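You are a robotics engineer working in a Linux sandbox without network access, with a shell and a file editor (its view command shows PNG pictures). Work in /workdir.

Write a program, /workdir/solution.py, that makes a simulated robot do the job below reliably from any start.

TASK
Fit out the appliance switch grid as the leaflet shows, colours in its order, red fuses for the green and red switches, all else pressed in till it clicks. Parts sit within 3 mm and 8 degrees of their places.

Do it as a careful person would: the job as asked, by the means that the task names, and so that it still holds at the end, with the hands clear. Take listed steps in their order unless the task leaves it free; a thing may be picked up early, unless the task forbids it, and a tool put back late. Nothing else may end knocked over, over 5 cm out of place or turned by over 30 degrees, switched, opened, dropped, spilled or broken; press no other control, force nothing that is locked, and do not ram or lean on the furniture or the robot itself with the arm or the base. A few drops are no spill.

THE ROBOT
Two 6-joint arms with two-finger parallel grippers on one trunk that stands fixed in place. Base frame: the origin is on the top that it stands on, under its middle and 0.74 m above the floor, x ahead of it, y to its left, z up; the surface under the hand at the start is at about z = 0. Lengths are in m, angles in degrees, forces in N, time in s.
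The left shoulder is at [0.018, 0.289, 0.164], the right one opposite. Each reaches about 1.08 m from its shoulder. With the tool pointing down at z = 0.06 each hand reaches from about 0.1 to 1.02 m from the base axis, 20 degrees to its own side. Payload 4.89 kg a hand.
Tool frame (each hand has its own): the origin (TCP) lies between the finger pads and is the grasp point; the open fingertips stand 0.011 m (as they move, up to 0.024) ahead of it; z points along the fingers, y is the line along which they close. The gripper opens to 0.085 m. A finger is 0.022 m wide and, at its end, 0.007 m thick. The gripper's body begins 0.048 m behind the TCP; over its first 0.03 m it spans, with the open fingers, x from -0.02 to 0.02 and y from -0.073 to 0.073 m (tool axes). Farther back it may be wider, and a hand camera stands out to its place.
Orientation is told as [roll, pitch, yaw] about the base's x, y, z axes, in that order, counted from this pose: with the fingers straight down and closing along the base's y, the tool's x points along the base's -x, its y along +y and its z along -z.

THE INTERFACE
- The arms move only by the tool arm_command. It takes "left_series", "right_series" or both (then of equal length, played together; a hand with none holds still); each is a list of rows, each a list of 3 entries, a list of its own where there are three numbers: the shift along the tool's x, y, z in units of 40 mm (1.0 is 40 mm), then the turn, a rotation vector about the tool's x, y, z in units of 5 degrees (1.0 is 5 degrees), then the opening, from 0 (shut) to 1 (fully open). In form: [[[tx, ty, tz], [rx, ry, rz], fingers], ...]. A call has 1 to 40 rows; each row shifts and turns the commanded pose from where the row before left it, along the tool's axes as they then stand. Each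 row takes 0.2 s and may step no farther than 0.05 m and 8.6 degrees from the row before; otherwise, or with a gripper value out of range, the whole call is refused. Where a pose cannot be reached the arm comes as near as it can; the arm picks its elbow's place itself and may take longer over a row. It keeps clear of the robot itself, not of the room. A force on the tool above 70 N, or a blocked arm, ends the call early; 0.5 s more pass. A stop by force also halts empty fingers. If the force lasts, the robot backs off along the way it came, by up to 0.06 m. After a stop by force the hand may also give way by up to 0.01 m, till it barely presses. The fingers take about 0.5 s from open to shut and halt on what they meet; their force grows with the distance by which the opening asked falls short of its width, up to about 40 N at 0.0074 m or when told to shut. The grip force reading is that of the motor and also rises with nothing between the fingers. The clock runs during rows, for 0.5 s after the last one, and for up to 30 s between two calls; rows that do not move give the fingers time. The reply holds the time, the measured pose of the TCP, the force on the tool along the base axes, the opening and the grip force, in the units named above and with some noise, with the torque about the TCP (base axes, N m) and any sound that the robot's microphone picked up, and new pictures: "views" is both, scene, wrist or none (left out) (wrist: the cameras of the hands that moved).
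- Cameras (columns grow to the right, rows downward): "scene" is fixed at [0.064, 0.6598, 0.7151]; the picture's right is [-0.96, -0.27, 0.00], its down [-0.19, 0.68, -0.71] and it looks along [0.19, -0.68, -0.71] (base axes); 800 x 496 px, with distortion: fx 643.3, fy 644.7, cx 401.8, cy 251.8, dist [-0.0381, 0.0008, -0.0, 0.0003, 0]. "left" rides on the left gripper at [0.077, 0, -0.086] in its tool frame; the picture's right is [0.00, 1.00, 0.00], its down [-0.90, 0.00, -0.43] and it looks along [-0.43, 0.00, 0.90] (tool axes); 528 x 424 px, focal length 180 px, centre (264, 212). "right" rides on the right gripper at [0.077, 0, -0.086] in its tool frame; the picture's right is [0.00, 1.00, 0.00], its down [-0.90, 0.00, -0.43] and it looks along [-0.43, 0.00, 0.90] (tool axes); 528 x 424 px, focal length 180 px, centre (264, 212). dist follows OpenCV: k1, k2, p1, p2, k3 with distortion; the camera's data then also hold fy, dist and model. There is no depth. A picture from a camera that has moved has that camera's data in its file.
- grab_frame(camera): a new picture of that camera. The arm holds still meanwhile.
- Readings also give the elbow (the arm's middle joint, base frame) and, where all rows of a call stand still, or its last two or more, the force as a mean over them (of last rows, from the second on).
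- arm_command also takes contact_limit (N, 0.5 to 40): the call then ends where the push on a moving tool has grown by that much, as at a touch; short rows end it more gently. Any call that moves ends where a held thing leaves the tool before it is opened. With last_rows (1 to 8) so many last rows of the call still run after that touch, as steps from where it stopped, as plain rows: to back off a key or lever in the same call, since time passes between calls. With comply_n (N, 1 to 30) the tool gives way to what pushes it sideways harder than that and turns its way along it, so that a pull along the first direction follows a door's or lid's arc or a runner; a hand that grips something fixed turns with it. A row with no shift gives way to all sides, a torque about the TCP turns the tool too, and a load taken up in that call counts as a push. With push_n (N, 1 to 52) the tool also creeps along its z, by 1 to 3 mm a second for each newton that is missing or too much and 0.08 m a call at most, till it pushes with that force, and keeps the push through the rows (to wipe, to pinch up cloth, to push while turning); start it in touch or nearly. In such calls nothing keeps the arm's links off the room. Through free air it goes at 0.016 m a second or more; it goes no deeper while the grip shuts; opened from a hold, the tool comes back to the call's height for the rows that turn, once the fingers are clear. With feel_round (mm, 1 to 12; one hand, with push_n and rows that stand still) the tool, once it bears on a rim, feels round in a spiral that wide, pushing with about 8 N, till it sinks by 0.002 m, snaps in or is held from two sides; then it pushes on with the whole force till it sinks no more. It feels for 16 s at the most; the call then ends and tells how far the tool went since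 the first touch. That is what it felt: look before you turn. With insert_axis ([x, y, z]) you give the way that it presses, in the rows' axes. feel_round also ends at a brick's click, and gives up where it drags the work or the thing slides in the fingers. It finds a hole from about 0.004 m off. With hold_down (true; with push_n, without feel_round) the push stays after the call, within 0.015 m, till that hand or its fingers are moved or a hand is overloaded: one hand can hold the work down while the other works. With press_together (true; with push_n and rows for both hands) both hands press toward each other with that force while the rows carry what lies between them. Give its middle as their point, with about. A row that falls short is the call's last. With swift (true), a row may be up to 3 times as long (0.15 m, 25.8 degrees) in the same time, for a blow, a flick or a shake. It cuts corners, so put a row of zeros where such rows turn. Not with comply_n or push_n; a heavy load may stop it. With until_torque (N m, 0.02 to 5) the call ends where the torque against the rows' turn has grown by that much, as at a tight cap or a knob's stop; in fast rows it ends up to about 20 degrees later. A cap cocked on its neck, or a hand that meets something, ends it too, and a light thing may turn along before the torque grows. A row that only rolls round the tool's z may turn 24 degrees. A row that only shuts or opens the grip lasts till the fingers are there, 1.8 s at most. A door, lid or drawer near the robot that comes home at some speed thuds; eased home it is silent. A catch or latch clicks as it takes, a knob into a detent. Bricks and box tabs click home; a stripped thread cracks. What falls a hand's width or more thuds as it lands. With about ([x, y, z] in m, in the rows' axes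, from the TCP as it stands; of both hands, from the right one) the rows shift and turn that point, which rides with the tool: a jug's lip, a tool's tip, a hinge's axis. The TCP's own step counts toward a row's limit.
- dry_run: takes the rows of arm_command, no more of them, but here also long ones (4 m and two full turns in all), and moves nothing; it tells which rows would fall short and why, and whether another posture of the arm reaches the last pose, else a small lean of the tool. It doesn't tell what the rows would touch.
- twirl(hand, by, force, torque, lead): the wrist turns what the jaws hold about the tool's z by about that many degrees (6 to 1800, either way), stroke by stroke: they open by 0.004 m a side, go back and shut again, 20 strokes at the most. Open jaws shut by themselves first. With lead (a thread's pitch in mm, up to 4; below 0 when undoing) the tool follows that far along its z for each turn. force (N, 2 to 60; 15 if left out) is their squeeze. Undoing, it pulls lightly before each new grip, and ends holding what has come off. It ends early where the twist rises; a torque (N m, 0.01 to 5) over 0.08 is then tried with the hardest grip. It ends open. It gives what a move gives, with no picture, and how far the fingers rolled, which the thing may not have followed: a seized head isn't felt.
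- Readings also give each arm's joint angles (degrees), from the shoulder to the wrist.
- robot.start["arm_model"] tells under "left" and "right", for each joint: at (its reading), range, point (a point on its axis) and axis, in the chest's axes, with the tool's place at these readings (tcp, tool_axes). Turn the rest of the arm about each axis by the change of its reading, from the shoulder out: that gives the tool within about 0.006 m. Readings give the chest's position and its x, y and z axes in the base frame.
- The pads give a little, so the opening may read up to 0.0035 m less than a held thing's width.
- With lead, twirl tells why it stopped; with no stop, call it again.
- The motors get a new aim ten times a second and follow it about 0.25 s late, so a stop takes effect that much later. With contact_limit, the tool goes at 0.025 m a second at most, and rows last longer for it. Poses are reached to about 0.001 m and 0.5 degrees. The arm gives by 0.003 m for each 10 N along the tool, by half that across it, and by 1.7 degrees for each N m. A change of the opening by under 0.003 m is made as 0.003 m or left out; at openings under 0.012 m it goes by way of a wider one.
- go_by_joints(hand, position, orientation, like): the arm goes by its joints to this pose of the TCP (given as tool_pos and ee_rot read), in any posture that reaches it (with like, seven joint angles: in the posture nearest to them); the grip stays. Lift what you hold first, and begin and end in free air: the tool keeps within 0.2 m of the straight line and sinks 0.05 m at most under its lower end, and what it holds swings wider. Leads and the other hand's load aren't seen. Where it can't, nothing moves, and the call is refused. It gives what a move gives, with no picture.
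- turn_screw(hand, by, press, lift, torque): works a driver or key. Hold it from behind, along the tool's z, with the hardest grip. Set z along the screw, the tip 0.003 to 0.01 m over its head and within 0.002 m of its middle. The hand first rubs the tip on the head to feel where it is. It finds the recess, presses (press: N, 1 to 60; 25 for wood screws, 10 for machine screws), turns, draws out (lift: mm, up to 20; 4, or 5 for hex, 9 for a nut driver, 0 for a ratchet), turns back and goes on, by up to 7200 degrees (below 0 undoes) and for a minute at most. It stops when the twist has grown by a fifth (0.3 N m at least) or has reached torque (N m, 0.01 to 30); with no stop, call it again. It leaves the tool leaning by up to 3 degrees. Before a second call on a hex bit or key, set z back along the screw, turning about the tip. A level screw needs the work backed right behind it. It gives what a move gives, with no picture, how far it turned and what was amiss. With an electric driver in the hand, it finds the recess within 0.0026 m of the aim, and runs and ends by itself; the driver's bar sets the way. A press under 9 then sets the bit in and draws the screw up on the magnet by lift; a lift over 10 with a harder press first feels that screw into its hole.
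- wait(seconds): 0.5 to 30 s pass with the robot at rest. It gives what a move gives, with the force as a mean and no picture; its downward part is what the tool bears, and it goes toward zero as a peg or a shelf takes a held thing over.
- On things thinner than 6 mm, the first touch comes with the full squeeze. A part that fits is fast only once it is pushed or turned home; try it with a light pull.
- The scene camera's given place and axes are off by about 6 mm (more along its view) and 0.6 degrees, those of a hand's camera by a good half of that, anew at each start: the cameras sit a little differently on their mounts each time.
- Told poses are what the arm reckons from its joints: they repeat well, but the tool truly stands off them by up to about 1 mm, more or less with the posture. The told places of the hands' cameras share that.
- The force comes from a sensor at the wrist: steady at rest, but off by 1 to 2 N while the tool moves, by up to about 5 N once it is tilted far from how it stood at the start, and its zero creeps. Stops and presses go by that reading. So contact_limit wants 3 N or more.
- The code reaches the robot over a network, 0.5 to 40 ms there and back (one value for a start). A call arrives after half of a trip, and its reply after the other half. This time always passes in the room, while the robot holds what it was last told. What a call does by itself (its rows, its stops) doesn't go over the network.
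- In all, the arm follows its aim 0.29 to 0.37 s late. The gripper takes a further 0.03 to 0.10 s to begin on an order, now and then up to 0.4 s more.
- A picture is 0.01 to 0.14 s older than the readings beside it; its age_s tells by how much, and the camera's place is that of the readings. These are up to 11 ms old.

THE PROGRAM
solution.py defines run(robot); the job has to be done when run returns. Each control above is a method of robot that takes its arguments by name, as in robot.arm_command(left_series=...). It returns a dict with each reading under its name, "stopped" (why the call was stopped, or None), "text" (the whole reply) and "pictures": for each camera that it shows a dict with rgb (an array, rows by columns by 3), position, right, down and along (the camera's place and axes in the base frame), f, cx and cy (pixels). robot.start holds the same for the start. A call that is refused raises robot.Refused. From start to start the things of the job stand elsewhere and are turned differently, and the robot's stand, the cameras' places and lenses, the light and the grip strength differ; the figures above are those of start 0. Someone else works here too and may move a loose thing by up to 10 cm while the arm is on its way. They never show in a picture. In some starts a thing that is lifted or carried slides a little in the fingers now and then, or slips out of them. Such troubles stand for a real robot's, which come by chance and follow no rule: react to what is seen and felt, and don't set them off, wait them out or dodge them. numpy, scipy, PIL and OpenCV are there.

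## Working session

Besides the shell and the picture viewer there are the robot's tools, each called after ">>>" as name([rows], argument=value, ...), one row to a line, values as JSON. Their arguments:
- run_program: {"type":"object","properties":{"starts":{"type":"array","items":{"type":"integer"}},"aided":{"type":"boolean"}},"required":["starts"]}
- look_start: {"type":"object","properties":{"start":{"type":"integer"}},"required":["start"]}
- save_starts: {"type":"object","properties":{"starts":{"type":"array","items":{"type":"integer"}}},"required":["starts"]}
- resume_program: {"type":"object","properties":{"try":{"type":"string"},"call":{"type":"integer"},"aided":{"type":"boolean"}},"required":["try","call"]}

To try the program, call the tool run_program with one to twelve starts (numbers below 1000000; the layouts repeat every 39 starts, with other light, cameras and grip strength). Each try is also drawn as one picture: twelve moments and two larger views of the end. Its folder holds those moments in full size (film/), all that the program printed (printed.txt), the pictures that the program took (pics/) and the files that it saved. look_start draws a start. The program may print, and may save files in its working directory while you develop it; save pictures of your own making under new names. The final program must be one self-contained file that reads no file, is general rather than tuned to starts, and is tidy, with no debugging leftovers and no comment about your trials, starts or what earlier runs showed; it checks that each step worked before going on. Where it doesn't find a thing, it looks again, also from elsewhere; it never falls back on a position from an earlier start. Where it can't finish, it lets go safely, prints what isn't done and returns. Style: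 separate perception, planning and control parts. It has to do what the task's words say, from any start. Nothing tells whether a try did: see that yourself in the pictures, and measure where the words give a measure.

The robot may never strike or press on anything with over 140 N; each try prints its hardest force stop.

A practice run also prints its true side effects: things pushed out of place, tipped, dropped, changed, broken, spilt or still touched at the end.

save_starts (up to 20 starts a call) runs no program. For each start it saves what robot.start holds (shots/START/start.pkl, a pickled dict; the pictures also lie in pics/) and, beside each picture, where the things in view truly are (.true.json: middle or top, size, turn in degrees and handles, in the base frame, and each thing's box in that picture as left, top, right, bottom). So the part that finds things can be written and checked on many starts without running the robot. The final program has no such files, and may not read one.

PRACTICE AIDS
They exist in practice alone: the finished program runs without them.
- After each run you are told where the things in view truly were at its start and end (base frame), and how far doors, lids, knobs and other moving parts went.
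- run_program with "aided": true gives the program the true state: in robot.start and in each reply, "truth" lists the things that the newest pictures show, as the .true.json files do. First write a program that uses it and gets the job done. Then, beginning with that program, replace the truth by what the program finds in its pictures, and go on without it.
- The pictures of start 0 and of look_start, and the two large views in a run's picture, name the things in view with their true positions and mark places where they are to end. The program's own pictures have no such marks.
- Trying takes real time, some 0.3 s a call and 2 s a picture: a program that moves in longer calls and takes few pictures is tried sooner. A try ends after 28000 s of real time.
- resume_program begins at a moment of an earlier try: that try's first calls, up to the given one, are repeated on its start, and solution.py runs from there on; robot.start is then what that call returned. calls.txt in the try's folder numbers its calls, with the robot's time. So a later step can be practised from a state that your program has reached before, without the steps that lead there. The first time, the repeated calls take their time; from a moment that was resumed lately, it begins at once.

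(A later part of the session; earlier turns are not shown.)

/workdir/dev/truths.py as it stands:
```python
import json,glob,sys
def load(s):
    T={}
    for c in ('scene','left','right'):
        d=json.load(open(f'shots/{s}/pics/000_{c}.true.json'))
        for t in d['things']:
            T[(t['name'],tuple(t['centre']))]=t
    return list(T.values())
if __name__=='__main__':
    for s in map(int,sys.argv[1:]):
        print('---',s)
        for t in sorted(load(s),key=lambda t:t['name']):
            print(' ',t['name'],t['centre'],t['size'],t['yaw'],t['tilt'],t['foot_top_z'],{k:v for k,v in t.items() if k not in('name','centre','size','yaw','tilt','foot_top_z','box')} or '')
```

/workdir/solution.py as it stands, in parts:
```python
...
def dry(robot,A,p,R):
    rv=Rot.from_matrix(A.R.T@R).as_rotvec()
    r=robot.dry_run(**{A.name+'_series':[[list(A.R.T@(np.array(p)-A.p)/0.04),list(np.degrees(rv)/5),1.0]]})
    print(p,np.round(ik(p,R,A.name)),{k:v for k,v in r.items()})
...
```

View /workdir/view/a.png

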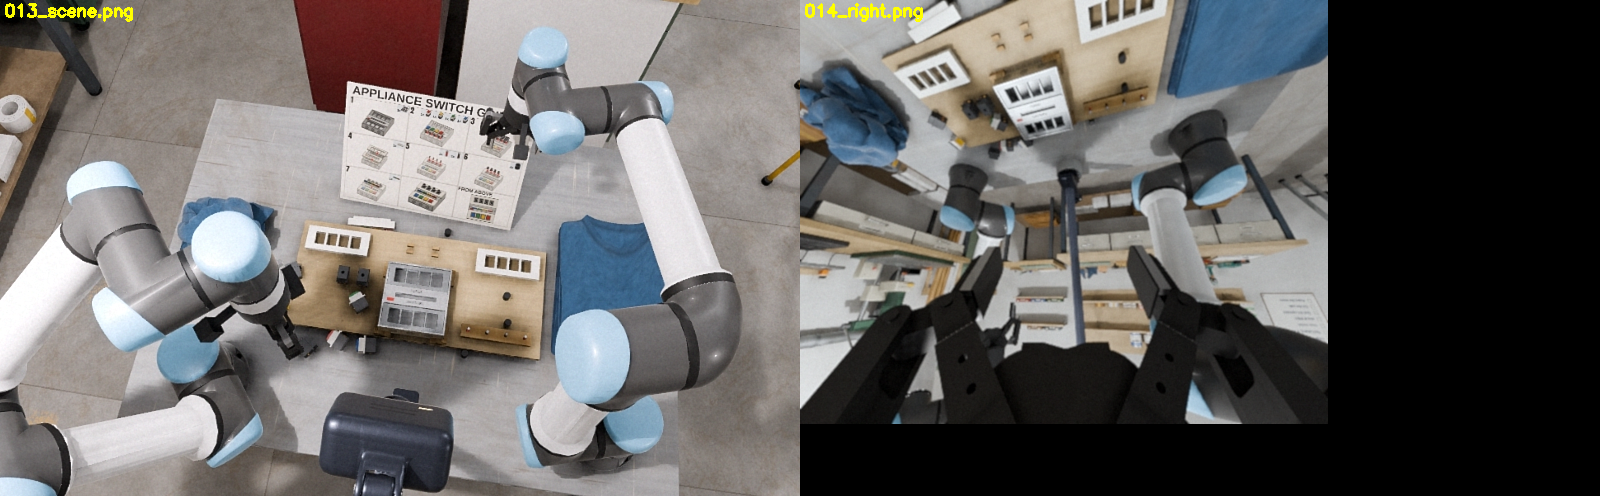

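```bash
cd /workdir; mkdir -p src; cat > src/a_head.py <<'E'
import itertools
import math
from dataclasses import dataclass, field

import cv2
import numpy as np
from scipy import ndimage
from scipy.optimize import least_squares
from scipy.spatial.transform import Rotation

# ----------------------------------------------------------------------------
# Geometry: poses are 4 x 4 matrices, lengths are metres, angles are degrees
# ----------------------------------------------------------------------------

MM = 0.001
X, Y, Z = np.eye(3)
TOOL_DOWN = np.diag([-1.0, 1.0, -1.0])


def pose(position=(0, 0, 0), rotation=None):
    result = np.eye(4)
    result[:3, 3] = position
    if rotation is not None:
        result[:3, :3] = rotation
    return result


def turn(axis, degrees):
    return Rotation.from_rotvec(np.asarray(axis, float) * math.radians(degrees)).as_matrix()


def inverse(T):
    return pose(-T[:3, :3].T @ T[:3, 3], T[:3, :3].T)


def apply(T, points):
    return np.asarray(points) @ T[:3, :3].T + T[:3, 3]


def shifted(T, offset):
    return pose(T[:3, 3] + offset, T[:3, :3])


def unit(v):
    return v / np.maximum(np.linalg.norm(v, axis=-1, keepdims=True), 1e-12)


def yaw_of(T):
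    return math.degrees(math.atan2(T[1, 0], T[0, 0]))


def difference(A, B):
    """Distance and angle between two poses."""
    cosine = (np.trace(A[:3, :3].T @ B[:3, :3]) - 1) / 2
    return np.linalg.norm(A[:3, 3] - B[:3, 3]), math.degrees(math.acos(np.clip(cosine, -1, 1)))


def blend(A, B, count):
    """Poses on the straight way from A to B, without A and with B."""
    spin = Rotation.from_matrix(B[:3, :3] @ A[:3, :3].T).as_rotvec()
    share = np.arange(1, count + 1)[:, None] / count
    poses = np.tile(np.eye(4), (count, 1, 1))
    poses[:, :3, :3] = Rotation.from_rotvec(share * spin).as_matrix() @ A[:3, :3]
    poses[:, :3, 3] = A[:3, 3] + share * (B[:3, 3] - A[:3, 3])
    return poses


def tool_axes(yaw=0.0, pitch=0.0, roll=0.0):
    return turn(Z, yaw) @ turn(Y, pitch) @ turn(X, roll) @ TOOL_DOWN


E
cat > dev/arm0.py <<'E'
SHOULDER=np.array([0.06,0.42,0.164]); A2,A3,D4,D5,D6=0.425,0.392,0.134,0.1,0.242
LIM=np.array([[-170,170],[-95,112],[2,164],[-66,273],[-170,170],[-175,175.]])
def mirror(side): return np.array([1,1 if side=='left' else -1,1.])
def chain(q,side):
    q1,q2,q3,q4,q5,q6=np.radians(np.moveaxis(np.atleast_2d(q),-1,0))[...,None]
    u=np.cos(q1)*X-np.sin(q1)*Y; w=-np.sin(q1)*X-np.cos(q1)*Y
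    el=SHOULDER+A2*(np.sin(q2)*u+np.cos(q2)*Z); w1=el+A3*(np.sin(q2+q3)*u+np.cos(q2+q3)*Z)
    ph=q2+q3-q4; d=np.cos(ph)*u-np.sin(ph)*Z; n=-np.sin(ph)*u-np.cos(ph)*Z
    w2=w1+D4*w; w3=w2+D5*d; z=n*np.sin(q5)+w*np.cos(q5)
    x=-d*np.cos(q6)+np.cross(z,d)*np.sin(q6)
    m=mirror(side); sh=SHOULDER+0*el
    T=np.tile(np.eye(4),(len(el),1,1)); T[:,:3,0]=x*m; T[:,:3,2]=z*m; T[:,:3,1]=np.cross(z*m,x*m); T[:,:3,3]=(w3+D6*z)*m
    caps=[(sh-0.13*Z,sh-0.1*Z,0.075),(sh-0.1*Z,sh+0.02*Z,0.06),(sh+0.04*w,sh+0.16*w,0.06),(sh+0.138*w,el+0.138*w,0.05),(el+0.02*w,el+0.16*w,0.06),
          (el+0.007*w,w1+0.007*w,0.042),(w1-0.013*w,w2,0.042),(w2-0.02*d,w3,0.042),(w3-0.02*z,w3+0.15*z,0.042)]
    return T,[(a*m,b*m,r) for a,b,r in caps]
def fk(q,side): return chain(q,side)[0]
def ik(T,side):
    T=np.asarray(T).reshape(-1,4,4); m=mirror(side)
    x,z,p=T[:,:3,0]*m,T[:,:3,2]*m,T[:,:3,3]*m
    dot=lambda a,b:(a*b).sum(-1)
    c=p-D6*z-SHOULDER
    with np.errstate(invalid='ignore'):
        q1=np.arctan2(-c[:,1],c[:,0])-np.arcsin(D4/np.hypot(c[:,0],c[:,1]))
        u=np.cos(q1)[:,None]*X-np.sin(q1)[:,None]*Y; w=np.cross(u,Z)
        q5=np.arccos(dot(z,w)); ph=np.arctan2(-dot(z,u),-z[:,2]); d=np.cos(ph)[:,None]*u-np.sin(ph)[:,None]*Z
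        t=c-D5*d; a,h=dot(t,u),t[:,2]
        q3=np.arccos((a*a+h*h-A2**2-A3**2)/(2*A2*A3)); q2=np.arctan2(a,h)-np.arctan2(A3*np.sin(q3),A2+A3*np.cos(q3))
    q6=np.arctan2(dot(x,np.cross(z,d)),-dot(x,d))
    return np.degrees(np.stack([q1,q2,q3,q2+q3-ph,q5,q6],1))
def rows_of(start,poses,opening):
    rows=[]; A=start
    for B in poses:
        D=inverse(A)@B
        rows.append([list(D[:3,3]/0.04),list(Rotation.from_matrix(D[:3,:3]).as_rotvec(degrees=True)/5),opening]); A=B
    return rows
def read_pose(r,side): 
    a=r[side+'_ee_rot']; return pose(r[side+'_tool_pos'],tool_axes(a[2],a[1],a[0]))
def read_q(r,side): return np.delete(r[side+'_joint angles'],2)
def dense(start,poses,step=0.045,ang=8.0):
    out=[]; A=start
    for B in poses:
        d,a=difference(A,B); out+=list(blend(A,B,max(1,math.ceil(d/step),math.ceil(a/ang)))); A=B
    return out
CAM=np.array([0.077,0,-0.086])
class Hand:
    def __init__(s,robot,side):
        s.robot=robot; s.side=side; s.opening=1.0; s.read(robot.start)
    def read(s,r): s.r=r; s.T=read_pose(r,s.side); s.q=read_q(r,s.side); s.F=np.array(r[s.side+'_ft_force']); s.gap=r[s.side+'_finger_gap']
    def send(s,rows,**kw):
        while rows:
            r=s.robot.arm_command(**{s.side+'_series':rows[:40]},**{k:v for k,v in kw.items() if k!='views' or len(rows)<=40}); rows=rows[40:]
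            s.read(r)
            if r['stopped']: print('stopped',r['stopped']); break
        return r
    def line(s,*poses,step=0.045,ang=8.0,rest=2,**kw):
        return s.send(rows_of(s.T,dense(s.T,poses,step,ang),s.opening)+[[[0,0,0],[0,0,0],s.opening]]*rest,**kw)
    def joints(s,q,rest=2,**kw):
        n=max(1,int(np.abs(q-s.q).max()/4)+1)
        P=fk(s.q+(q-s.q)*np.arange(1,n+1)[:,None]/n,s.side)
        return s.line(*P,rest=rest,**kw)
    def go(s,T,**kw):
        q=ik(T,s.side)[0]
        assert np.all(q>LIM[:,0]) and np.all(q<LIM[:,1]),q
        r=s.joints(q,**kw)
        d,a=difference(s.T,T)
        if d>0.004 or a>1.5: print('MISSED',d,a,np.round(q),r['text'][-400:])
        return r
    def cam(s,c,R,**kw): return s.go(pose(np.array(c)-R@CAM,R),**kw)
    def settle(s,T,n=3,tol=0.15*MM):
        for i in range(n):
            d,a=difference(s.T,T)
            if d<tol and a<0.15: break
            s.line(T,rest=2)
    def grip(s,gap,rest=3,**kw):
        s.opening=float(np.clip(gap/0.085,0,1))
        return s.send([[[0,0,0],[0,0,0],s.opening]]*rest,**kw)
E
cat src/a_head.py dev/arm0.py > solution.py; cat >> solution.py <<'E'
import pickle,time
def run(robot):
    L=Hand(robot,'left'); R=Hand(robot,'right')
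    rng=np.random.default_rng(0); out=[]
    R.joints(np.array([-60,0,80,80,90,0.]))
    L.go(pose((0.42,0.1,0.3),tool_axes()))
    # settling behaviour
    T=pose((0.35,0.05,0.15),tool_axes(30))
    L.go(T,rest=0)
    for i in range(4):
        print(np.round((L.T-T)[:3,3]*1000,1),L.r['left_ee_rot'],L.F); L.grip(0.085,rest=1)
    for i in range(4):
        L.line(T); print('corr',np.round((L.T-T)[:3,3]*1000,1),L.r['left_ee_rot'],L.F)
    for dx in (0.3,0.6,0.3,0,-0.3):
        T2=shifted(T,X*dx*MM); L.line(T2); print('small',dx,np.round((L.T-T)[:3,3]*1000,1))
    L.go(pose((0.42,0.1,0.3),tool_axes()))
    t0=time.time()
    for i in range(500):
        while True:
            T=pose((rng.uniform(0.05,0.4),rng.uniform(-0.15,0.4),rng.uniform(0.0,0.25)),turn(Z,rng.uniform(-180,180))@turn(Y,rng.uniform(0,70))@turn(Z,rng.uniform(-180,180))@TOOL_DOWN)
            q=ik(T,'left')[0]
            if np.all(q>LIM[:,0]+2) and np.all(q<LIM[:,1]-2) and 15<q[4]<165: break
        Q=L.q+(q-L.q)*np.arange(1,41)[:,None]/40
        try: r=robot.dry_run(left_series=rows_of(L.T,fk(Q,'left'),1.0))
        except robot.Refused as e: print(e); continue
        out.append((Q,r['text']))
    print('time',time.time()-t0)
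    pickle.dump(out,open('dry.pkl','wb'))
E
```

```text
(no output)
```

>>> run_program(starts=[1])

```text
start 1: the program ran to its end; ended at 32 s after 517 calls; force stops 0; side effects: none; picture: runs/007_start1/film.png
truly, at the start (base frame, m): blue fridge switch middle [0.174, 0.104, 0.013], turned -84.0 degrees; fuse holder middle [0.325, 0.135, 0.031], turned -90.0 degrees; fuse cap middle [0.189, -0.114, 0.009], turned 170.0 degrees; green hood switch middle [0.269, 0.137, 0.025], turned -141.0 degrees; fuse holder middle [0.325, 0.181, 0.031], turned -90.0 degrees; fuse cap middle [0.477, -0.043, 0.009], turned -71.0 degrees; yellow washer switch middle [0.235, 0.313, 0.02], turned 87.0 degrees; fuse holder middle [0.153, 0.234, 0.012], turned 143.0 degrees; fuse cap middle [0.27, -0.201, 0.021], turned 126.0 degrees; red hob switch middle [0.178, 0.169, 0.018], turned 176.0 degrees; fuse holder middle [0.319, 0.297, 0.024], turned -153.0 degrees; fuse cap middle [0.333, -0.194, 0.021], turned 122.0 degrees; cover plate middle [0.41, 0.21, 0.024], turned -90.0 degrees; cover plate middle [0.41, -0.19, 0.024], turned -90.0 degrees; name strip middle [0.477, 0.142, 0.007], turned -87.0 degrees; switch grid leaflet middle [0.616, 0.014, 0.133], turned -93.0 degrees
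truly, at the end (base frame, m): blue fridge switch middle [0.174, 0.104, 0.013], turned -84.0 degrees; fuse holder middle [0.325, 0.135, 0.031], turned -90.0 degrees; fuse cap middle [0.189, -0.114, 0.009], turned 170.0 degrees; green hood switch middle [0.269, 0.137, 0.025], turned -141.0 degrees; fuse holder middle [0.325, 0.181, 0.031], turned -90.0 degrees; fuse cap middle [0.477, -0.043, 0.009], turned -71.0 degrees; yellow washer switch middle [0.235, 0.313, 0.02], turned 87.0 degrees; fuse holder middle [0.153, 0.234, 0.012], turned 143.0 degrees; fuse cap middle [0.27, -0.201, 0.021], turned 126.0 degrees; red hob switch middle [0.178, 0.169, 0.018], turned 176.0 degrees; fuse holder middle [0.319, 0.297, 0.024], turned -153.0 degrees; fuse cap middle [0.333, -0.194, 0.021], turned 122.0 degrees; cover plate middle [0.41, 0.21, 0.024], turned -90.0 degrees; cover plate middle [0.41, -0.19, 0.024], turned -90.0 degrees; name strip middle [0.477, 0.142, 0.007], turned -87.0 degrees; switch grid leaflet middle [0.616, 0.014, 0.133], turned -93.0 degrees
[0.1 0.4 0.1] [0.0, 0.0, 30.2] [-0.2  0.   0.6]
[0.  0.3 0.2] [0.0, 0.0, 30.1] [-0.1  0.2  0.5]
[0.  0.3 0.2] [0.0, 0.0, 30.1] [-0.2  0.1  0.3]
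[0.  0.3 0.2] [0.0, 0.0, 30.1] [ 0.  -0.1  0.5]
corr [-0.2 -0.7 -0.9] [0.0, 0.0, 30.1] [-0.1 -0.1  0.6]
corr [-0.2  0.3  0.3] [0.0, 0.0, 30.1] [-0.2 -0.3  0.2]
corr [-0.3  0.3  0.3] [0.0, 0.0, 29.6] [-0.3 -0.3  0.4]
corr [ 0.9 -0.5  0.2] [0.0, 0.0, 30.1] [-0.3 -0.2  0.2]
small 0.3 [-0.2  0.3  0. ]
small 0.6 [ 0.9 -0.5  0. ]
small 0.3 [0.5 0.6 0. ]
small 0 [-0.3 -0.3 -0.1]
small -0.3 [-0.3 -0.3 -0.1]
time 44.81101155281067
```

```bash
cd /workdir; ls runs/*/ | tail; python3 -c "
import pickle,glob
d=pickle.load(open(glob.glob('runs/007*/dry.pkl')[0],'rb'))
for Q,t in d[:25]: print(Q[-1].round(),t[:330])
"
```

```text
solution.py

runs/007_start1/:
calls.txt
dry.pkl
film
film.png
pics
printed.txt
solution.py
[ 71.  39. 132. 190. 145.  35.] every row is in reach
[ 65.  45.  57.  55. 133. -17.] left hand would fall short: row 39, 40 (row 39: the arm would meet the other arm; short by 0.01 m and 3.0 degrees; no clear posture reaches the last pose from here; it does with the tool turned by [0.0, 8.0, 13.0] degrees about the base axes)
[ 77.  22. 128. 120. 128.   5.] left hand would fall short: row 39, 40 (row 39: the arm would meet the robot's body; short by 0.003 m and 1.0 degrees; no clear posture reaches the last pose from here; it does with the tool turned by [-4.0, 13.0, 7.0] degrees about the base axes)
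[ 62. -13. 137. 156. 128. -82.] every row is in reach
[ 16.   8. 150. 163.  53.  29.] every row is in reach
[ 14. -23. 125.  68. 113. -94.] every row is in reach
[  46.   -2.  139.  153.   92. -130.] every row is in reach
[ 60.   4. 129. 149.  86.   6.] every row is in reach
[ 47.  16. 128. 138.  70. 137.] every row is in reach
[ -3. -17. 139.  82. 110. 156.] every row is in reach
[ 21.  14.  97.  75.  78. 119.] every row is in reach
[   9.  -59.  146.   95.   88. -113.] every row is in reach
[-15.  -1. 133. 101.  91. 154.] every row is in reach
[102. -28. 147.  94. 136. 128.] every row is in reach
[ 59.  -7. 136. 141. 148. 101.] every row is in reach
[ 37. -22. 122.  91.  74. -35.] every row is in reach
[ 49.  40.  84.  86. 107.  -1.] every row is in reach
[ 26.  29. 100.  72.  94.  43.] every row is in reach
[ 13.  21. 103.  75.  51. -99.] every row is in reach
[  55.   15.   99.  120.  116. -131.] every row is in reach
[ -9. -49. 141.  88. 108.  54.] every row is in reach
[ 32.  -1. 143. 162. 101.  94.] every row is in reach
[ 19.  23. 129. 140.  41. -45.] every row is in reach
[-34. -59. 147.  74.  91.   4.] left hand would fall short: row 38, 39, 40 (row 38: the arm would meet the robot's body; short by 0.009 m and 1.0 degrees; no clear posture reaches the last pose from here; it does with the tool turned by [2.0, 15.0, -2.0] degrees about the base axes)
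[ 51. -28. 135. 116. 124. -17.] every row is in reach
```

```bash
cd /workdir; cat src/a_head.py dev/arm0.py > solution.py; cat >> solution.py <<'E'
def run(robot):
    L=Hand(robot,'left'); R=Hand(robot,'right')
    R.joints(np.array([-60,0,80,80,90,0.]))
    T=pose((0.30,0.02,0.15),tool_axes(0))
    L.go(T)
    def step(v,rest=1,n=1,**kw):
        L.send([[list(TOOL_DOWN@np.array(v)/40/n),[0,0,0],1.0]]*n+[[[0,0,0],[0,0,0],1.0]]*rest,**kw)
        return np.round((L.T-T)[:3,3]*1000,1).tolist(),L.r['left_ee_rot']
    print('zero'); [print(step((0,0,0))) for i in range(4)]
    print('x .1'); [print(step((0.1,0,0))) for i in range(14)]
    print('x -.1'); [print(step((-0.1,0,0))) for i in range(14)]
    print('z -1'); [print(step((0,0,-1))) for i in range(12)]
    print('updown'); [print(step((0,0,20*(-1)**i),n=2)) for i in range(12)]
    print('updown slow'); [print(step((0,0,20*(-1)**i),n=10)) for i in range(8)]
    print('updown contact'); [print(step((0,0,20*(-1)**i),n=4,contact_limit=8)) for i in range(8)]
    print('y'); [print(step((0,5*(-1)**i,0),n=1)) for i in range(8)]
E
cat > dev/fitcol.py <<'E'
exec(open('src/a_head.py').read()); exec(open('dev/arm0.py').read())
import pickle,re,glob
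d=pickle.load(open(glob.glob('runs/007*/dry.pkl')[0],'rb'))
def sph(q,side):
    T,c=chain(q,side); T=T[0]; out=[]
    for a,b,r in c:
        out.append((a[0]+(b[0]-a[0])*np.linspace(0,1,25)[:,None],r))
    out.append((apply(T,[(0,y,z) for y in np.linspace(-.055,.055,7) for z in (-0.08,-0.06,-0.04)]),0.02))
    out.append((apply(T,[(0,y,z) for y in (-.046,.046) for z in (-0.02,0.0)]),0.012))
    out.append((apply(T,[(0.08,0,-0.095)]),0.025))
    return out
def dist(a,b): return np.linalg.norm(a[0][:,None]-b[0],axis=-1).min()-a[1]-b[1]
names='base sh uj ua ej fa w1 w2 fl body fing cam'.split()
other=sph(np.array([-60,0,80,80,90,0.]),'right')
mast=[(np.array([[0,0,z] for z in np.linspace(0,0.05,5)]),0.045),(np.array([[-0.05-0.2*t,0,0.05+0.8*t] for t in np.linspace(0,1,40)]),0.02)]
def best(q):
    s=sph(q,'left'); o=[]
    for i in range(6,12):
        for j in range(0,4): o.append((dist(s[i],s[j]),names[i],names[j]))
    for i in range(9,12): o.append((dist(s[i],s[5]),names[i],'fa'))
    for i in range(5,12):
        for j in range(12): o.append((dist(s[i],other[j]),names[i],'O'+names[j]))
        for j in range(2): o.append((dist(s[i],mast[j]),names[i],'mast%d'%j))
    return min(o)
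bad=[];good=[]
for Q,t in d:
    m=re.search(r'row (\d+): ([^;]*);',t)
    if m: q=Q[int(m[1])-1]; bad.append((best(q),m[2][-12:],q.round(),fk(q,'left')[0,:3,3].round(2)))
    else: good.append(best(Q[-1]))
for b in sorted(bad,key=lambda b:(b[0][2],b[0][1],b[0][0])): print('%.3f'%b[0][0],*b[0][1:],*b[1:])
print([('%.3f'%g[0],)+g[1:] for g in sorted(good)[:25]])
E
python3 dev/fitcol.py
```

```text
-0.011 fl Oua he other arm [ 68.  31.  75.  70.  98. -64.] [ 0.17 -0.11  0.17]
-0.009 fl Oua he other arm [ 64.  44.  58.  56. 132. -16.] [ 0.35 -0.12  0.19]
-0.005 fl Oua he other arm [ 69.  33.  82.  81. 108.  35.] [ 0.2  -0.1   0.11]
-0.000 fl Oua he other arm [ 66.  35.  85.  99. 146.  97.] [ 0.38 -0.13  0.16]
0.027 fl Oua he other arm [ 62.  45.  45.  36.  89. 156.] [ 0.2  -0.13  0.24]
0.030 fl Ouj he other arm [  67.   36.   96.  109.  124. -118.] [ 0.28 -0.09  0.02]
0.013 fing base robot's body [ 72.   0. 142.  79. 126.  23.] [0.1  0.32 0.1 ]
0.032 w1 base robot's body [ 16.  51. 157. 253.  32. 148.] [0.26 0.01 0.06]
0.035 w1 base robot's body [  8.  51. 156. 250.  55.  20.] [0.38 0.1  0.01]
0.025 body fa robot's body [ 68.  35. 123. 178. 155. -87.] [ 0.33 -0.03  0.09]
0.035 body fa robot's body [  78.   -3.  129.  126.  141. -119.] [0.19 0.05 0.21]
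0.043 body fa robot's body [ 79.   3. 130. 157. 136.  50.] [ 0.19 -0.03  0.21]
0.043 body fa robot's body [ 78.  18. 125. 150. 140.  77.] [ 0.21 -0.04  0.11]
0.035 cam fa robot's body [ 80.  22. 115. 138. 126. -26.] [ 0.16 -0.1   0.08]
-0.008 body mast0 robot's body [ 66.   9. 132. 142.  90. 157.] [ 0.1  -0.01  0.04]
-0.004 body mast0 robot's body [ 75.  15. 126. 135.  97. -96.] [ 0.07 -0.03  0.02]
0.002 body mast0 robot's body [ 35.  61. 151. 243.  24. -23.] [ 0.1  -0.04  0.  ]
0.016 body mast0 robot's body [ 76.  10. 150. 203. 106. 115.] [ 0.1  -0.03  0.11]
0.020 body mast0 robot's body [ 76.  21. 127. 120. 127.   6.] [0.16 0.08 0.01]
0.006 cam mast0 robot's body [ 78.  12. 132. 137. 130.  67.] [0.16 0.04 0.07]
0.005 fl mast0 robot's body [ 76.  25. 125. 106. 131.  29.] [0.16 0.11 0.01]
0.043 fl mast1 robot's body [  81.   17.  136.  208.  118. -150.] [ 0.13 -0.11  0.18]
0.047 fl mast1 robot's body [ 76.   3. 138. 100. 118.  35.] [0.09 0.21 0.06]
0.049 fl mast1 robot's body [ 76.  13. 134. 146. 151. 157.] [0.23 0.05 0.13]
0.050 fl mast1 robot's body [  75.   10.  131.   92.  121. -122.] [0.11 0.19 0.06]
0.053 fl mast1 robot's body [  78.   -8.  130.   82.  123. -108.] [0.1  0.2  0.16]
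0.041 w2 mast1 robot's body [ 85.   7. 106.  75. 135. -97.] [0.13 0.04 0.24]
0.051 w2 mast1 robot's body [  82.    8.  111.  112.  126. -112.] [ 0.13 -0.05  0.19]
0.052 w2 mast1 robot's body [ 80.  21. 110. 134. 108.  17.] [ 0.1  -0.15  0.09]
0.007 fing sh robot's body [ 58. -50. 145.  80. 131. 104.] [0.14 0.33 0.2 ]
0.017 fing sh robot's body [ 91. -32. 141.  79. 124. -79.] [0.06 0.29 0.17]
0.020 fing sh robot's body [ 80. -31. 133.  61. 118. -84.] [0.06 0.32 0.22]
0.033 w1 sh robot's body [ 35. -62. 159. 111. 118. 164.] [0.18 0.31 0.13]
0.027 w2 ua robot's body [ 81.   4. 159. 147. 144. 164.] [0.15 0.23 0.05]
0.027 w2 ua robot's body [-12. -21. 160. 134.  89. 122.] [0.27 0.33 0.02]
0.011 body uj robot's body [ 27. -42. 154. 101. 110.  99.] [0.15 0.31 0.09]
0.016 body uj robot's body [ 11. -50. 145.  88.  91.  73.] [0.17 0.27 0.15]
0.020 body uj robot's body [ 41. -29. 157. 109.  99. -75.] [0.08 0.27 0.03]
0.021 body uj robot's body [-34. -47. 160. 111.  93.  57.] [0.24 0.4  0.05]
0.022 body uj robot's body [-21. -38. 144.  88.  82.  62.] [0.25 0.31 0.13]
0.023 body uj robot's body [ 29. -55. 145.  90.  90. -72.] [0.12 0.23 0.17]
0.025 body uj robot's body [ 13. -41. 150.  98.  93. 112.] [0.17 0.27 0.1 ]
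0.026 body uj robot's body [ 24. -59. 149.  94.  94. 132.] [0.15 0.25 0.15]
0.008 cam uj robot's body [-38. -43. 150.  95.  91. -22.] [0.25 0.4  0.1 ]
0.016 cam uj robot's body [ 24. -70. 148.  86.  83.  25.] [0.1  0.22 0.17]
-0.002 fing uj robot's body [  -2.  -12.  137.   67.   98. -140.] [0.14 0.32 0.14]
-0.000 fing uj robot's body [-15. -48. 139.  74. 109. -69.] [0.18 0.39 0.19]
0.003 fing uj robot's body [-13. -58. 143.  82. 105.  99.] [0.19 0.38 0.19]
0.007 fing uj robot's body [-31. -56. 144.  75.  91.   5.] [0.2  0.35 0.16]
0.011 fing uj robot's body [-12. -26. 133.  58. 107.  24.] [0.15 0.38 0.2 ]
0.011 fing uj robot's body [-15. -27. 135.  70.  88.  58.] [0.2  0.31 0.17]
0.011 fing uj robot's body [-44. -29. 134.  63.  88.  19.] [0.22 0.38 0.19]
0.012 fing uj robot's body [-17. -43. 134.  66.  80.  27.] [0.2  0.28 0.21]
0.012 fing uj robot's body [ 28. -47. 134.  68.  93. -83.] [0.09 0.27 0.21]
0.013 fing uj robot's body [-30. -33. 134.  61.  79. -13.] [0.22 0.3  0.2 ]
0.014 fing uj robot's body [-47. -54. 134.  67.  92.  58.] [0.21 0.4  0.23]
0.015 fing uj robot's body [-45. -44. 133.  66.  84.  51.] [0.24 0.37 0.21]
0.018 fing uj robot's body [ 35. -64. 139.  78.  91. -41.] [0.07 0.25 0.21]
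0.018 fing uj robot's body [-39. -34. 135.  73.  93.  94.] [0.23 0.4  0.18]
0.019 fing uj robot's body [ 15. -59. 142.  83.  98. 124.] [0.16 0.29 0.19]
0.019 fing uj robot's body [-16. -24. 140.  73.  93.  -4.] [0.18 0.33 0.14]
0.020 fing uj robot's body [ -7. -24. 141.  84.  87. -72.] [0.2  0.29 0.12]
0.020 fing uj robot's body [-27. -37. 131.  60. 102. -60.] [0.18 0.38 0.22]
0.020 fing uj robot's body [-19. -50. 132.  62.  85.   2.] [0.18 0.3  0.23]
0.021 fing uj robot's body [  4. -37. 141.  84.  87. -84.] [0.19 0.26 0.15]
0.021 fing uj robot's body [ 20. -41. 136.  73. 101. -40.] [0.14 0.3  0.19]
0.023 fing uj robot's body [-14. -38. 141.  85.  89. -96.] [0.23 0.32 0.15]
0.023 fing uj robot's body [ 22. -51. 139.  79.  91.  53.] [0.12 0.25 0.19]
0.023 fing uj robot's body [  4. -61. 139.  77.  85.  28.] [0.16 0.26 0.21]
0.023 w2 uj robot's body [ 70.  17. 160. 182. 156. -85.] [0.23 0.21 0.09]
[('0.006', 'cam', 'fa'), ('0.007', 'w2', 'mast0'), ('0.008', 'fing', 'mast0'), ('0.010', 'fl', 'Oua'), ('0.011', 'cam', 'fa'), ('0.011', 'cam', 'fa'), ('0.014', 'body', 'mast0'), ('0.016', 'fing', 'mast0'), ('0.019', 'cam', 'mast0'), ('0.019', 'body', 'sh'), ('0.020', 'fl', 'Ouj'), ('0.020', 'cam', 'fa'), ('0.020', 'body', 'mast0'), ('0.021', 'cam', 'uj'), ('0.021', 'fl', 'Oua'), ('0.022', 'body', 'fa'), ('0.023', 'cam', 'mast0'), ('0.023', 'cam', 'fa'), ('0.025', 'fing', 'mast0'), ('0.025', 'cam', 'fa'), ('0.026', 'fl', 'Oua'), ('0.027', 'w2', 'ua'), ('0.028', 'cam', 'uj'), ('0.028', 'body', 'fa'), ('0.028', 'fing', 'mast0')]
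```

>>> run_program(starts=[1])

```text
start 1: the program ran to its end; ended at 110 s after 82 calls; force stops 0; side effects: none; picture: runs/008_start1/film.png
truly, at the start (base frame, m): blue fridge switch middle [0.174, 0.104, 0.013], turned -84.0 degrees; fuse holder middle [0.325, 0.135, 0.031], turned -90.0 degrees; fuse cap middle [0.189, -0.114, 0.009], turned 170.0 degrees; green hood switch middle [0.269, 0.137, 0.025], turned -141.0 degrees; fuse holder middle [0.325, 0.181, 0.031], turned -90.0 degrees; fuse cap middle [0.477, -0.043, 0.009], turned -71.0 degrees; yellow washer switch middle [0.235, 0.313, 0.02], turned 87.0 degrees; fuse holder middle [0.153, 0.234, 0.012], turned 143.0 degrees; fuse cap middle [0.27, -0.201, 0.021], turned 126.0 degrees; red hob switch middle [0.178, 0.169, 0.018], turned 176.0 degrees; fuse holder middle [0.319, 0.297, 0.024], turned -153.0 degrees; fuse cap middle [0.333, -0.194, 0.021], turned 122.0 degrees; cover plate middle [0.41, 0.21, 0.024], turned -90.0 degrees; cover plate middle [0.41, -0.19, 0.024], turned -90.0 degrees; name strip middle [0.477, 0.142, 0.007], turned -87.0 degrees; switch grid leaflet middle [0.616, 0.014, 0.133], turned -93.0 degrees
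truly, at the end (base frame, m): blue fridge switch middle [0.174, 0.104, 0.013], turned -84.0 degrees; fuse cap middle [0.189, -0.114, 0.009], turned 170.0 degrees; green hood switch middle [0.269, 0.137, 0.025], turned -141.0 degrees; fuse holder middle [0.325, 0.181, 0.031], turned -90.0 degrees; fuse cap middle [0.477, -0.043, 0.009], turned -71.0 degrees; yellow washer switch middle [0.235, 0.313, 0.02], turned 87.0 degrees; fuse holder middle [0.153, 0.234, 0.012], turned 143.0 degrees; fuse cap middle [0.27, -0.201, 0.021], turned 126.0 degrees; red hob switch middle [0.178, 0.169, 0.018], turned 176.0 degrees; fuse holder middle [0.319, 0.297, 0.024], turned -153.0 degrees; fuse cap middle [0.333, -0.194, 0.021], turned 122.0 degrees; cover plate middle [0.41, 0.21, 0.024], turned -90.0 degrees; cover plate middle [0.41, -0.19, 0.024], turned -90.0 degrees; name strip middle [0.477, 0.142, 0.007], turned -87.0 degrees; steel grid frame middle [0.29, 0.01, 0.032], turned -90.0 degrees; switch parts board middle [0.33, 0.01, 0.013], turned -90.0 degrees
.0, 0.0])
([0.7, -0.3, 0.9], [0.0, 0.0, 0.0])
([0.8, -0.2, 0.9], [0.0, 0.0, 0.0])
([0.8, -0.2, 0.9], [0.0, 0.0, 0.0])
x -.1
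([0.8, -0.3, 0.9], [0.0, 0.0, 0.0])
([0.7, -0.3, 0.9], [0.0, 0.0, 0.0])
([0.8, -0.3, 0.9], [0.0, 0.0, 0.0])
([0.8, -0.2, 0.9], [0.0, 0.0, 0.0])
([0.7, -0.3, 0.8], [0.0, 0.0, 0.0])
([0.7, -0.3, 0.9], [0.0, 0.0, 0.0])
([0.8, -0.3, 0.9], [0.0, 0.0, 0.0])
([0.8, -0.2, 0.9], [0.0, 0.0, 0.0])
([0.8, -0.3, 0.9], [0.0, 0.0, 0.0])
([-0.3, -0.5, 0.9], [0.0, 0.0, 0.0])
([-0.3, -0.5, 0.8], [0.0, 0.0, 0.0])
([-0.3, -0.5, 0.8], [0.0, 0.0, 0.0])
([-0.3, -0.5, 0.8], [0.0, 0.0, 0.0])
([-0.3, -0.5, 0.8], [0.0, 0.0, 0.0])
z -1
([-0.2, -0.3, -0.4], [0.0, 0.0, 0.0])
([-0.3, -0.3, -1.5], [0.0, 0.0, 0.0])
([-0.2, -0.5, -2.3], [0.0, 0.0, 0.0])
([-0.1, -0.5, -3.5], [0.0, 0.0, 0.0])
([-0.2, -0.4, -4.6], [0.0, 0.0, 0.0])
([-0.3, -0.4, -5.5], [0.0, 0.0, 0.0])
([-0.2, -0.6, -6.7], [0.0, 0.0, 0.0])
([-0.1, -0.4, -7.7], [0.0, 0.0, 0.0])
([-0.5, -0.5, -8.9], [0.0, 0.0, 0.0])
([-0.2, -0.5, -9.8], [0.0, 0.0, 0.0])
([-0.1, -0.5, -10.9], [0.0, 0.0, 0.0])
([-0.4, -0.4, -11.9], [0.1, 0.0, 0.0])
updown
([-0.4, -0.2, 8.0], [0.0, 0.0, 0.0])
([-0.2, -0.2, -12.1], [0.1, 0.0, 0.0])
([-0.5, -0.2, 8.7], [0.0, 0.0, 0.0])
([-0.3, -0.2, -11.9], [0.1, 0.0, 0.0])
([-0.6, -0.1, 8.6], [0.0, 0.0, 0.0])
([-0.6, -0.4, -11.7], [0.1, 0.0, 0.0])
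([-0.6, -0.3, 8.3], [0.0, 0.0, 0.0])
([-0.1, -0.4, -11.8], [0.1, 0.0, 0.0])
([-0.4, -0.5, 8.1], [0.0, 0.0, 0.0])
([-0.1, -0.2, -11.5], [0.0, 0.0, 0.0])
([-0.4, -0.1, 8.3], [0.0, 0.0, 0.0])
([-0.3, -0.3, -11.7], [0.1, 0.0, 0.0])
updown slow
([-0.6, -0.1, 8.4], [0.0, 0.0, 0.0])
([-0.4, -0.3, -11.7], [0.1, 0.0, 0.0])
([-0.5, -0.2, 8.1], [0.0, 0.0, 0.0])
([-0.2, -0.4, -11.5], [0.1, 0.0, 0.0])
([-0.2, -0.3, 8.6], [0.0, 0.0, 0.0])
([-0.3, -0.2, -11.5], [0.1, 0.0, 0.0])
([-0.3, -0.3, 8.3], [0.0, 0.0, 0.0])
([-0.1, -0.7, -11.7], [0.1, 0.0, 0.0])
updown contact
([0.0, 0.0, 8.4], [0.1, 0.0, 0.0])
([-0.2, -0.2, -11.7], [0.0, 0.0, 0.0])
([-0.3, -0.1, 8.4], [0.0, 0.0, 0.0])
([-0.2, -0.5, -11.8], [0.1, 0.0, 0.0])
([-0.1, -0.1, 8.4], [0.0, 0.0, 0.0])
([-0.2, -0.3, -11.8], [0.1, 0.0, 0.0])
([-0.2, -0.2, 8.2], [0.1, 0.0, 0.0])
([-0.1, -0.4, -11.4], [0.1, 0.0, 0.0])
y
([-0.1, 5.4, -11.4], [0.0, 0.0, 0.0])
([-0.6, -0.4, -11.6], [0.1, 0.0, 0.0])
([-0.5, 5.0, -11.4], [0.0, 0.0, 0.0])
([-0.6, -0.2, -11.8], [0.1, 0.0, 0.0])
([-0.1, 4.5, -11.7], [0.0, 0.0, 0.0])
([-0.4, 0.4, -12.0], [0.1, 0.0, 0.0])
([-0.3, 4.5, -11.8], [0.0, 0.0, 0.0])
([-0.8, 0.4, -11.8], [0.1, 0.0, 0.0])
```

```bash
cd /workdir; cat runs/008*/printed.txt | paste - - - 
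```

```text
zero	([-0.1, -0.4, 0.8], [0.0, 0.0, 0.0])	([-0.1, -0.4, 0.8], [0.0, 0.0, 0.0])
([-0.1, -0.4, 0.8], [0.0, 0.0, 0.0])	([-0.1, -0.4, 0.8], [0.0, 0.0, 0.0])	x .1
([-0.1, -0.4, 0.8], [0.0, 0.0, 0.0])	([-0.1, -0.4, 0.8], [0.0, 0.0, 0.0])	([-0.1, -0.4, 0.8], [0.0, 0.0, 0.0])
([-0.1, -0.4, 0.8], [0.0, 0.0, 0.0])	([-0.1, -0.4, 0.8], [0.0, 0.0, 0.0])	([-0.1, -0.4, 0.8], [0.0, 0.0, 0.0])
([-0.1, -0.4, 0.8], [0.0, 0.0, 0.0])	([0.8, -0.2, 0.8], [0.0, 0.0, 0.0])	([0.8, -0.3, 0.9], [0.0, 0.0, 0.0])
([0.7, -0.3, 0.9], [0.0, 0.0, 0.0])	([0.7, -0.3, 0.9], [0.0, 0.0, 0.0])	([0.7, -0.3, 0.9], [0.0, 0.0, 0.0])
([0.8, -0.2, 0.9], [0.0, 0.0, 0.0])	([0.8, -0.2, 0.9], [0.0, 0.0, 0.0])	x -.1
([0.8, -0.3, 0.9], [0.0, 0.0, 0.0])	([0.7, -0.3, 0.9], [0.0, 0.0, 0.0])	([0.8, -0.3, 0.9], [0.0, 0.0, 0.0])
([0.8, -0.2, 0.9], [0.0, 0.0, 0.0])	([0.7, -0.3, 0.8], [0.0, 0.0, 0.0])	([0.7, -0.3, 0.9], [0.0, 0.0, 0.0])
([0.8, -0.3, 0.9], [0.0, 0.0, 0.0])	([0.8, -0.2, 0.9], [0.0, 0.0, 0.0])	([0.8, -0.3, 0.9], [0.0, 0.0, 0.0])
([-0.3, -0.5, 0.9], [0.0, 0.0, 0.0])	([-0.3, -0.5, 0.8], [0.0, 0.0, 0.0])	([-0.3, -0.5, 0.8], [0.0, 0.0, 0.0])
([-0.3, -0.5, 0.8], [0.0, 0.0, 0.0])	([-0.3, -0.5, 0.8], [0.0, 0.0, 0.0])	z -1
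([-0.2, -0.3, -0.4], [0.0, 0.0, 0.0])	([-0.3, -0.3, -1.5], [0.0, 0.0, 0.0])	([-0.2, -0.5, -2.3], [0.0, 0.0, 0.0])
([-0.1, -0.5, -3.5], [0.0, 0.0, 0.0])	([-0.2, -0.4, -4.6], [0.0, 0.0, 0.0])	([-0.3, -0.4, -5.5], [0.0, 0.0, 0.0])
([-0.2, -0.6, -6.7], [0.0, 0.0, 0.0])	([-0.1, -0.4, -7.7], [0.0, 0.0, 0.0])	([-0.5, -0.5, -8.9], [0.0, 0.0, 0.0])
([-0.2, -0.5, -9.8], [0.0, 0.0, 0.0])	([-0.1, -0.5, -10.9], [0.0, 0.0, 0.0])	([-0.4, -0.4, -11.9], [0.1, 0.0, 0.0])
updown	([-0.4, -0.2, 8.0], [0.0, 0.0, 0.0])	([-0.2, -0.2, -12.1], [0.1, 0.0, 0.0])
([-0.5, -0.2, 8.7], [0.0, 0.0, 0.0])	([-0.3, -0.2, -11.9], [0.1, 0.0, 0.0])	([-0.6, -0.1, 8.6], [0.0, 0.0, 0.0])
([-0.6, -0.4, -11.7], [0.1, 0.0, 0.0])	([-0.6, -0.3, 8.3], [0.0, 0.0, 0.0])	([-0.1, -0.4, -11.8], [0.1, 0.0, 0.0])
([-0.4, -0.5, 8.1], [0.0, 0.0, 0.0])	([-0.1, -0.2, -11.5], [0.0, 0.0, 0.0])	([-0.4, -0.1, 8.3], [0.0, 0.0, 0.0])
([-0.3, -0.3, -11.7], [0.1, 0.0, 0.0])	updown slow	([-0.6, -0.1, 8.4], [0.0, 0.0, 0.0])
([-0.4, -0.3, -11.7], [0.1, 0.0, 0.0])	([-0.5, -0.2, 8.1], [0.0, 0.0, 0.0])	([-0.2, -0.4, -11.5], [0.1, 0.0, 0.0])
([-0.2, -0.3, 8.6], [0.0, 0.0, 0.0])	([-0.3, -0.2, -11.5], [0.1, 0.0, 0.0])	([-0.3, -0.3, 8.3], [0.0, 0.0, 0.0])
([-0.1, -0.7, -11.7], [0.1, 0.0, 0.0])	updown contact	([0.0, 0.0, 8.4], [0.1, 0.0, 0.0])
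([-0.2, -0.2, -11.7], [0.0, 0.0, 0.0])	([-0.3, -0.1, 8.4], [0.0, 0.0, 0.0])	([-0.2, -0.5, -11.8], [0.1, 0.0, 0.0])
([-0.1, -0.1, 8.4], [0.0, 0.0, 0.0])	([-0.2, -0.3, -11.8], [0.1, 0.0, 0.0])	([-0.2, -0.2, 8.2], [0.1, 0.0, 0.0])
([-0.1, -0.4, -11.4], [0.1, 0.0, 0.0])	y	([-0.1, 5.4, -11.4], [0.0, 0.0, 0.0])
([-0.6, -0.4, -11.6], [0.1, 0.0, 0.0])	([-0.5, 5.0, -11.4], [0.0, 0.0, 0.0])	([-0.6, -0.2, -11.8], [0.1, 0.0, 0.0])
([-0.1, 4.5, -11.7], [0.0, 0.0, 0.0])	([-0.4, 0.4, -12.0], [0.1, 0.0, 0.0])	([-0.3, 4.5, -11.8], [0.0, 0.0, 0.0])
([-0.8, 0.4, -11.8], [0.1, 0.0, 0.0])		
```

```bash
cd /workdir; python3 dev/truths.py 14 16 | cut -c1-110
cat src/a_head.py dev/arm0.py > solution.py; cat >> solution.py <<'E'
def run(robot):
    L=Hand(robot,'left'); R=Hand(robot,'right')
    R.joints(np.array([-30,0,80,80,90,0.]))
    L.go(pose((0.42,0.1,0.33),tool_axes()))
    def up(H): H.line(shifted(H.T,Z*max(0,0.2-H.T[2,3])),rest=0)
    def look(H,t,az,el,dist,pitch):
        # camera at azimuth az (direction of view), el degrees from the vertical
        v=turn(Z,az)@turn(Y,-el)@(-Z)
        c=np.array(t)-dist*v; Rm=tool_axes(az,pitch); T=pose(c-Rm@CAM,Rm); q=ik(T,H.side)[0]
        if not(np.all(q>LIM[:,0]) and np.all(q<LIM[:,1])) or q[2]>150 or not 20<q[4]<160: print('skip',t,az); return
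        up(H); H.go(shifted(T,Z*max(0,0.2-T[2,3])),rest=0); H.line(T,views='wrist')
        print('pic',H.side,t,az,el)
    box=(0.29,0.01,0.052)
    for az in (0,-60,-120,60,120): L.go(pose((0.31,0.01,0.13),tool_axes(az)),views='wrist')
    for az in (-90,0,90): L.go(pose((0.31,0.01,0.22),tool_axes(az)),views='wrist')
    for t in ((0.24,0.01,0.052),(0.29,0.01,0.052),(0.34,0.01,0.052)):
        look(L,t,0,15,0.08,-25)
    look(L,box,-60,45,0.13,-25); look(L,box,60,45,0.13,-25); look(L,box,0,55,0.15,-30)
    for az in (0,-50): look(L,(0.42,0.01,0.03),az,35,0.075,-25)   # strip
    look(L,(0.41,0.21,0.029),0,20,0.09,-25)
    up(L); L.joints(np.array([-30,0,80,80,90,0.]))
    R.go(pose((0.42,-0.1,0.33),tool_axes()))
    for az in (0,-60,-120,60,120): R.go(pose((0.31,0.01,0.13),tool_axes(az)),views='wrist')
    for az in (-90,0,90): R.go(pose((0.31,0.01,0.22),tool_axes(az)),views='wrist')
    for az in (90,130,170): look(R,(0.42,0.01,0.03),az,35,0.085,-20)
    for az in (0,45,90,135,175): look(R,(0.245,0.227,0.04),az,40,0.085,-25)
    for t in ((0.27,0.16,0.03),(0.32,0.17,0.03),(0.17,0.13,0.02),(0.24,-0.135,0.03),(0.3,-0.2,0.02)):
        for az in (30,90,150): look(R,t,az,30,0.085,-20)
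    up(R)
E
```

```text
--- 14
  blue fridge switch [0.245, 0.227, 0.034] [0.026, 0.04, 0.044] -90.0 0 [0.012, 0.056] 
  brown fuse [0.24, -0.199, 0.025] [0.006, 0.006, 0.025] -90.0 0 [0.012, 0.037] 
  cover plate [0.41, 0.21, 0.024] [0.146, 0.058, 0.01] -90.0 0 [0.019, 0.029] 
  cover plate [0.41, -0.19, 0.024] [0.146, 0.058, 0.01] -90.0 0 [0.019, 0.029] 
  fuse cap [0.458, 0.037, 0.021] [0.016, 0.016, 0.018] -4.0 0 [0.012, 0.03] 
  fuse cap [0.203, 0.123, 0.021] [0.016, 0.016, 0.018] 89.0 0 [0.012, 0.03] 
  fuse cap [0.286, -0.202, 0.021] [0.016, 0.016, 0.018] 92.0 0 [0.012, 0.03] 
  fuse cap [0.272, -0.244, 0.021] [0.016, 0.016, 0.018] 71.0 0 [0.012, 0.03] 
  fuse holder [0.297, 0.146, 0.024] [0.026, 0.04, 0.038] 13.0 87 [0.011, 0.038] 
  fuse holder [0.309, 0.206, 0.024] [0.026, 0.04, 0.038] 21.0 87 [0.011, 0.038] 
  fuse holder [0.18, 0.192, 0.019] [0.026, 0.04, 0.038] -115.0 55 [-0.002, 0.041] 
  fuse holder [0.344, 0.275, 0.024] [0.026, 0.04, 0.038] -69.0 87 [0.011, 0.038] 
  green hood switch [0.157, 0.124, 0.013] [0.026, 0.04, 0.044] 71.0 87 [-0.001, 0.027] 
  red fuse [0.24, -0.241, 0.025] [0.006, 0.006, 0.025] -90.0 0 [0.012, 0.037] 
  red hob switch [0.245, 0.181, 0.034] [0.026, 0.04, 0.044] -90.0 0 [0.012, 0.056] 
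  yellow washer switch [0.245, 0.273, 0.034] [0.026, 0.04, 0.044] -90.0 0 [0.012, 0.056] 
--- 16
  blue fridge switch [0.343, 0.113, 0.025] [0.026, 0.04, 0.044] -90.0 87 [0.011, 0.039] 
  brown fuse [0.24, -0.207, 0.025] [0.006, 0.006, 0.025] -90.0 0 [0.012, 0.037] 
  brown fuse [0.24, -0.249, 0.025] [0.006, 0.006, 0.025] -90.0 0 [0.012, 0.037] 
  cover plate [0.41, 0.16, 0.024] [0.146, 0.058, 0.01] -90.0 0 [0.019, 0.029] 
  fuse cap [0.48, -0.103, 0.008] [0.016, 0.016, 0.018] 179.0 88 [-0.001, 0.016] 
  fuse cap [0.29, 0.058, 0.021] [0.016, 0.016, 0.018] 162.0 0 [0.012, 0.03] 
  fuse cap [0.268, -0.283, 0.021] [0.016, 0.016, 0.018] 40.0 0 [0.012, 0.03] 
  fuse holder [0.154, 0.135, 0.012] [0.026, 0.04, 0.038] 106.0 87 [-0.001, 0.026] 
  fuse holder [0.163, 0.046, 0.012] [0.026, 0.04, 0.038] -136.0 87 [-0.001, 0.026] 
  fuse holder [0.325, 0.177, 0.031] [0.026, 0.04, 0.038] -90.0 0 [0.012, 0.05] 
  fuse holder [0.325, 0.223, 0.031] [0.026, 0.04, 0.038] -90.0 0 [0.012, 0.05] 
  green hood switch [0.245, 0.085, 0.034] [0.026, 0.04, 0.044] -90.0 0 [0.012, 0.056] 
  red fuse [0.24, -0.165, 0.025] [0.006, 0.006, 0.025] -90.0 0 [0.012, 0.037] 
  red fuse [0.24, -0.291, 0.025] [0.006, 0.006, 0.025] -90.0 0 [0.012, 0.037] 
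  red hob switch [0.245, 0.131, 0.034] [0.026, 0.04, 0.044] -90.0 0 [0.012, 0.056] 
  yellow washer switch [0.203, 0.209, 0.025] [0.026, 0.04, 0.044] -113.0 87 [0.011, 0.039] 
```

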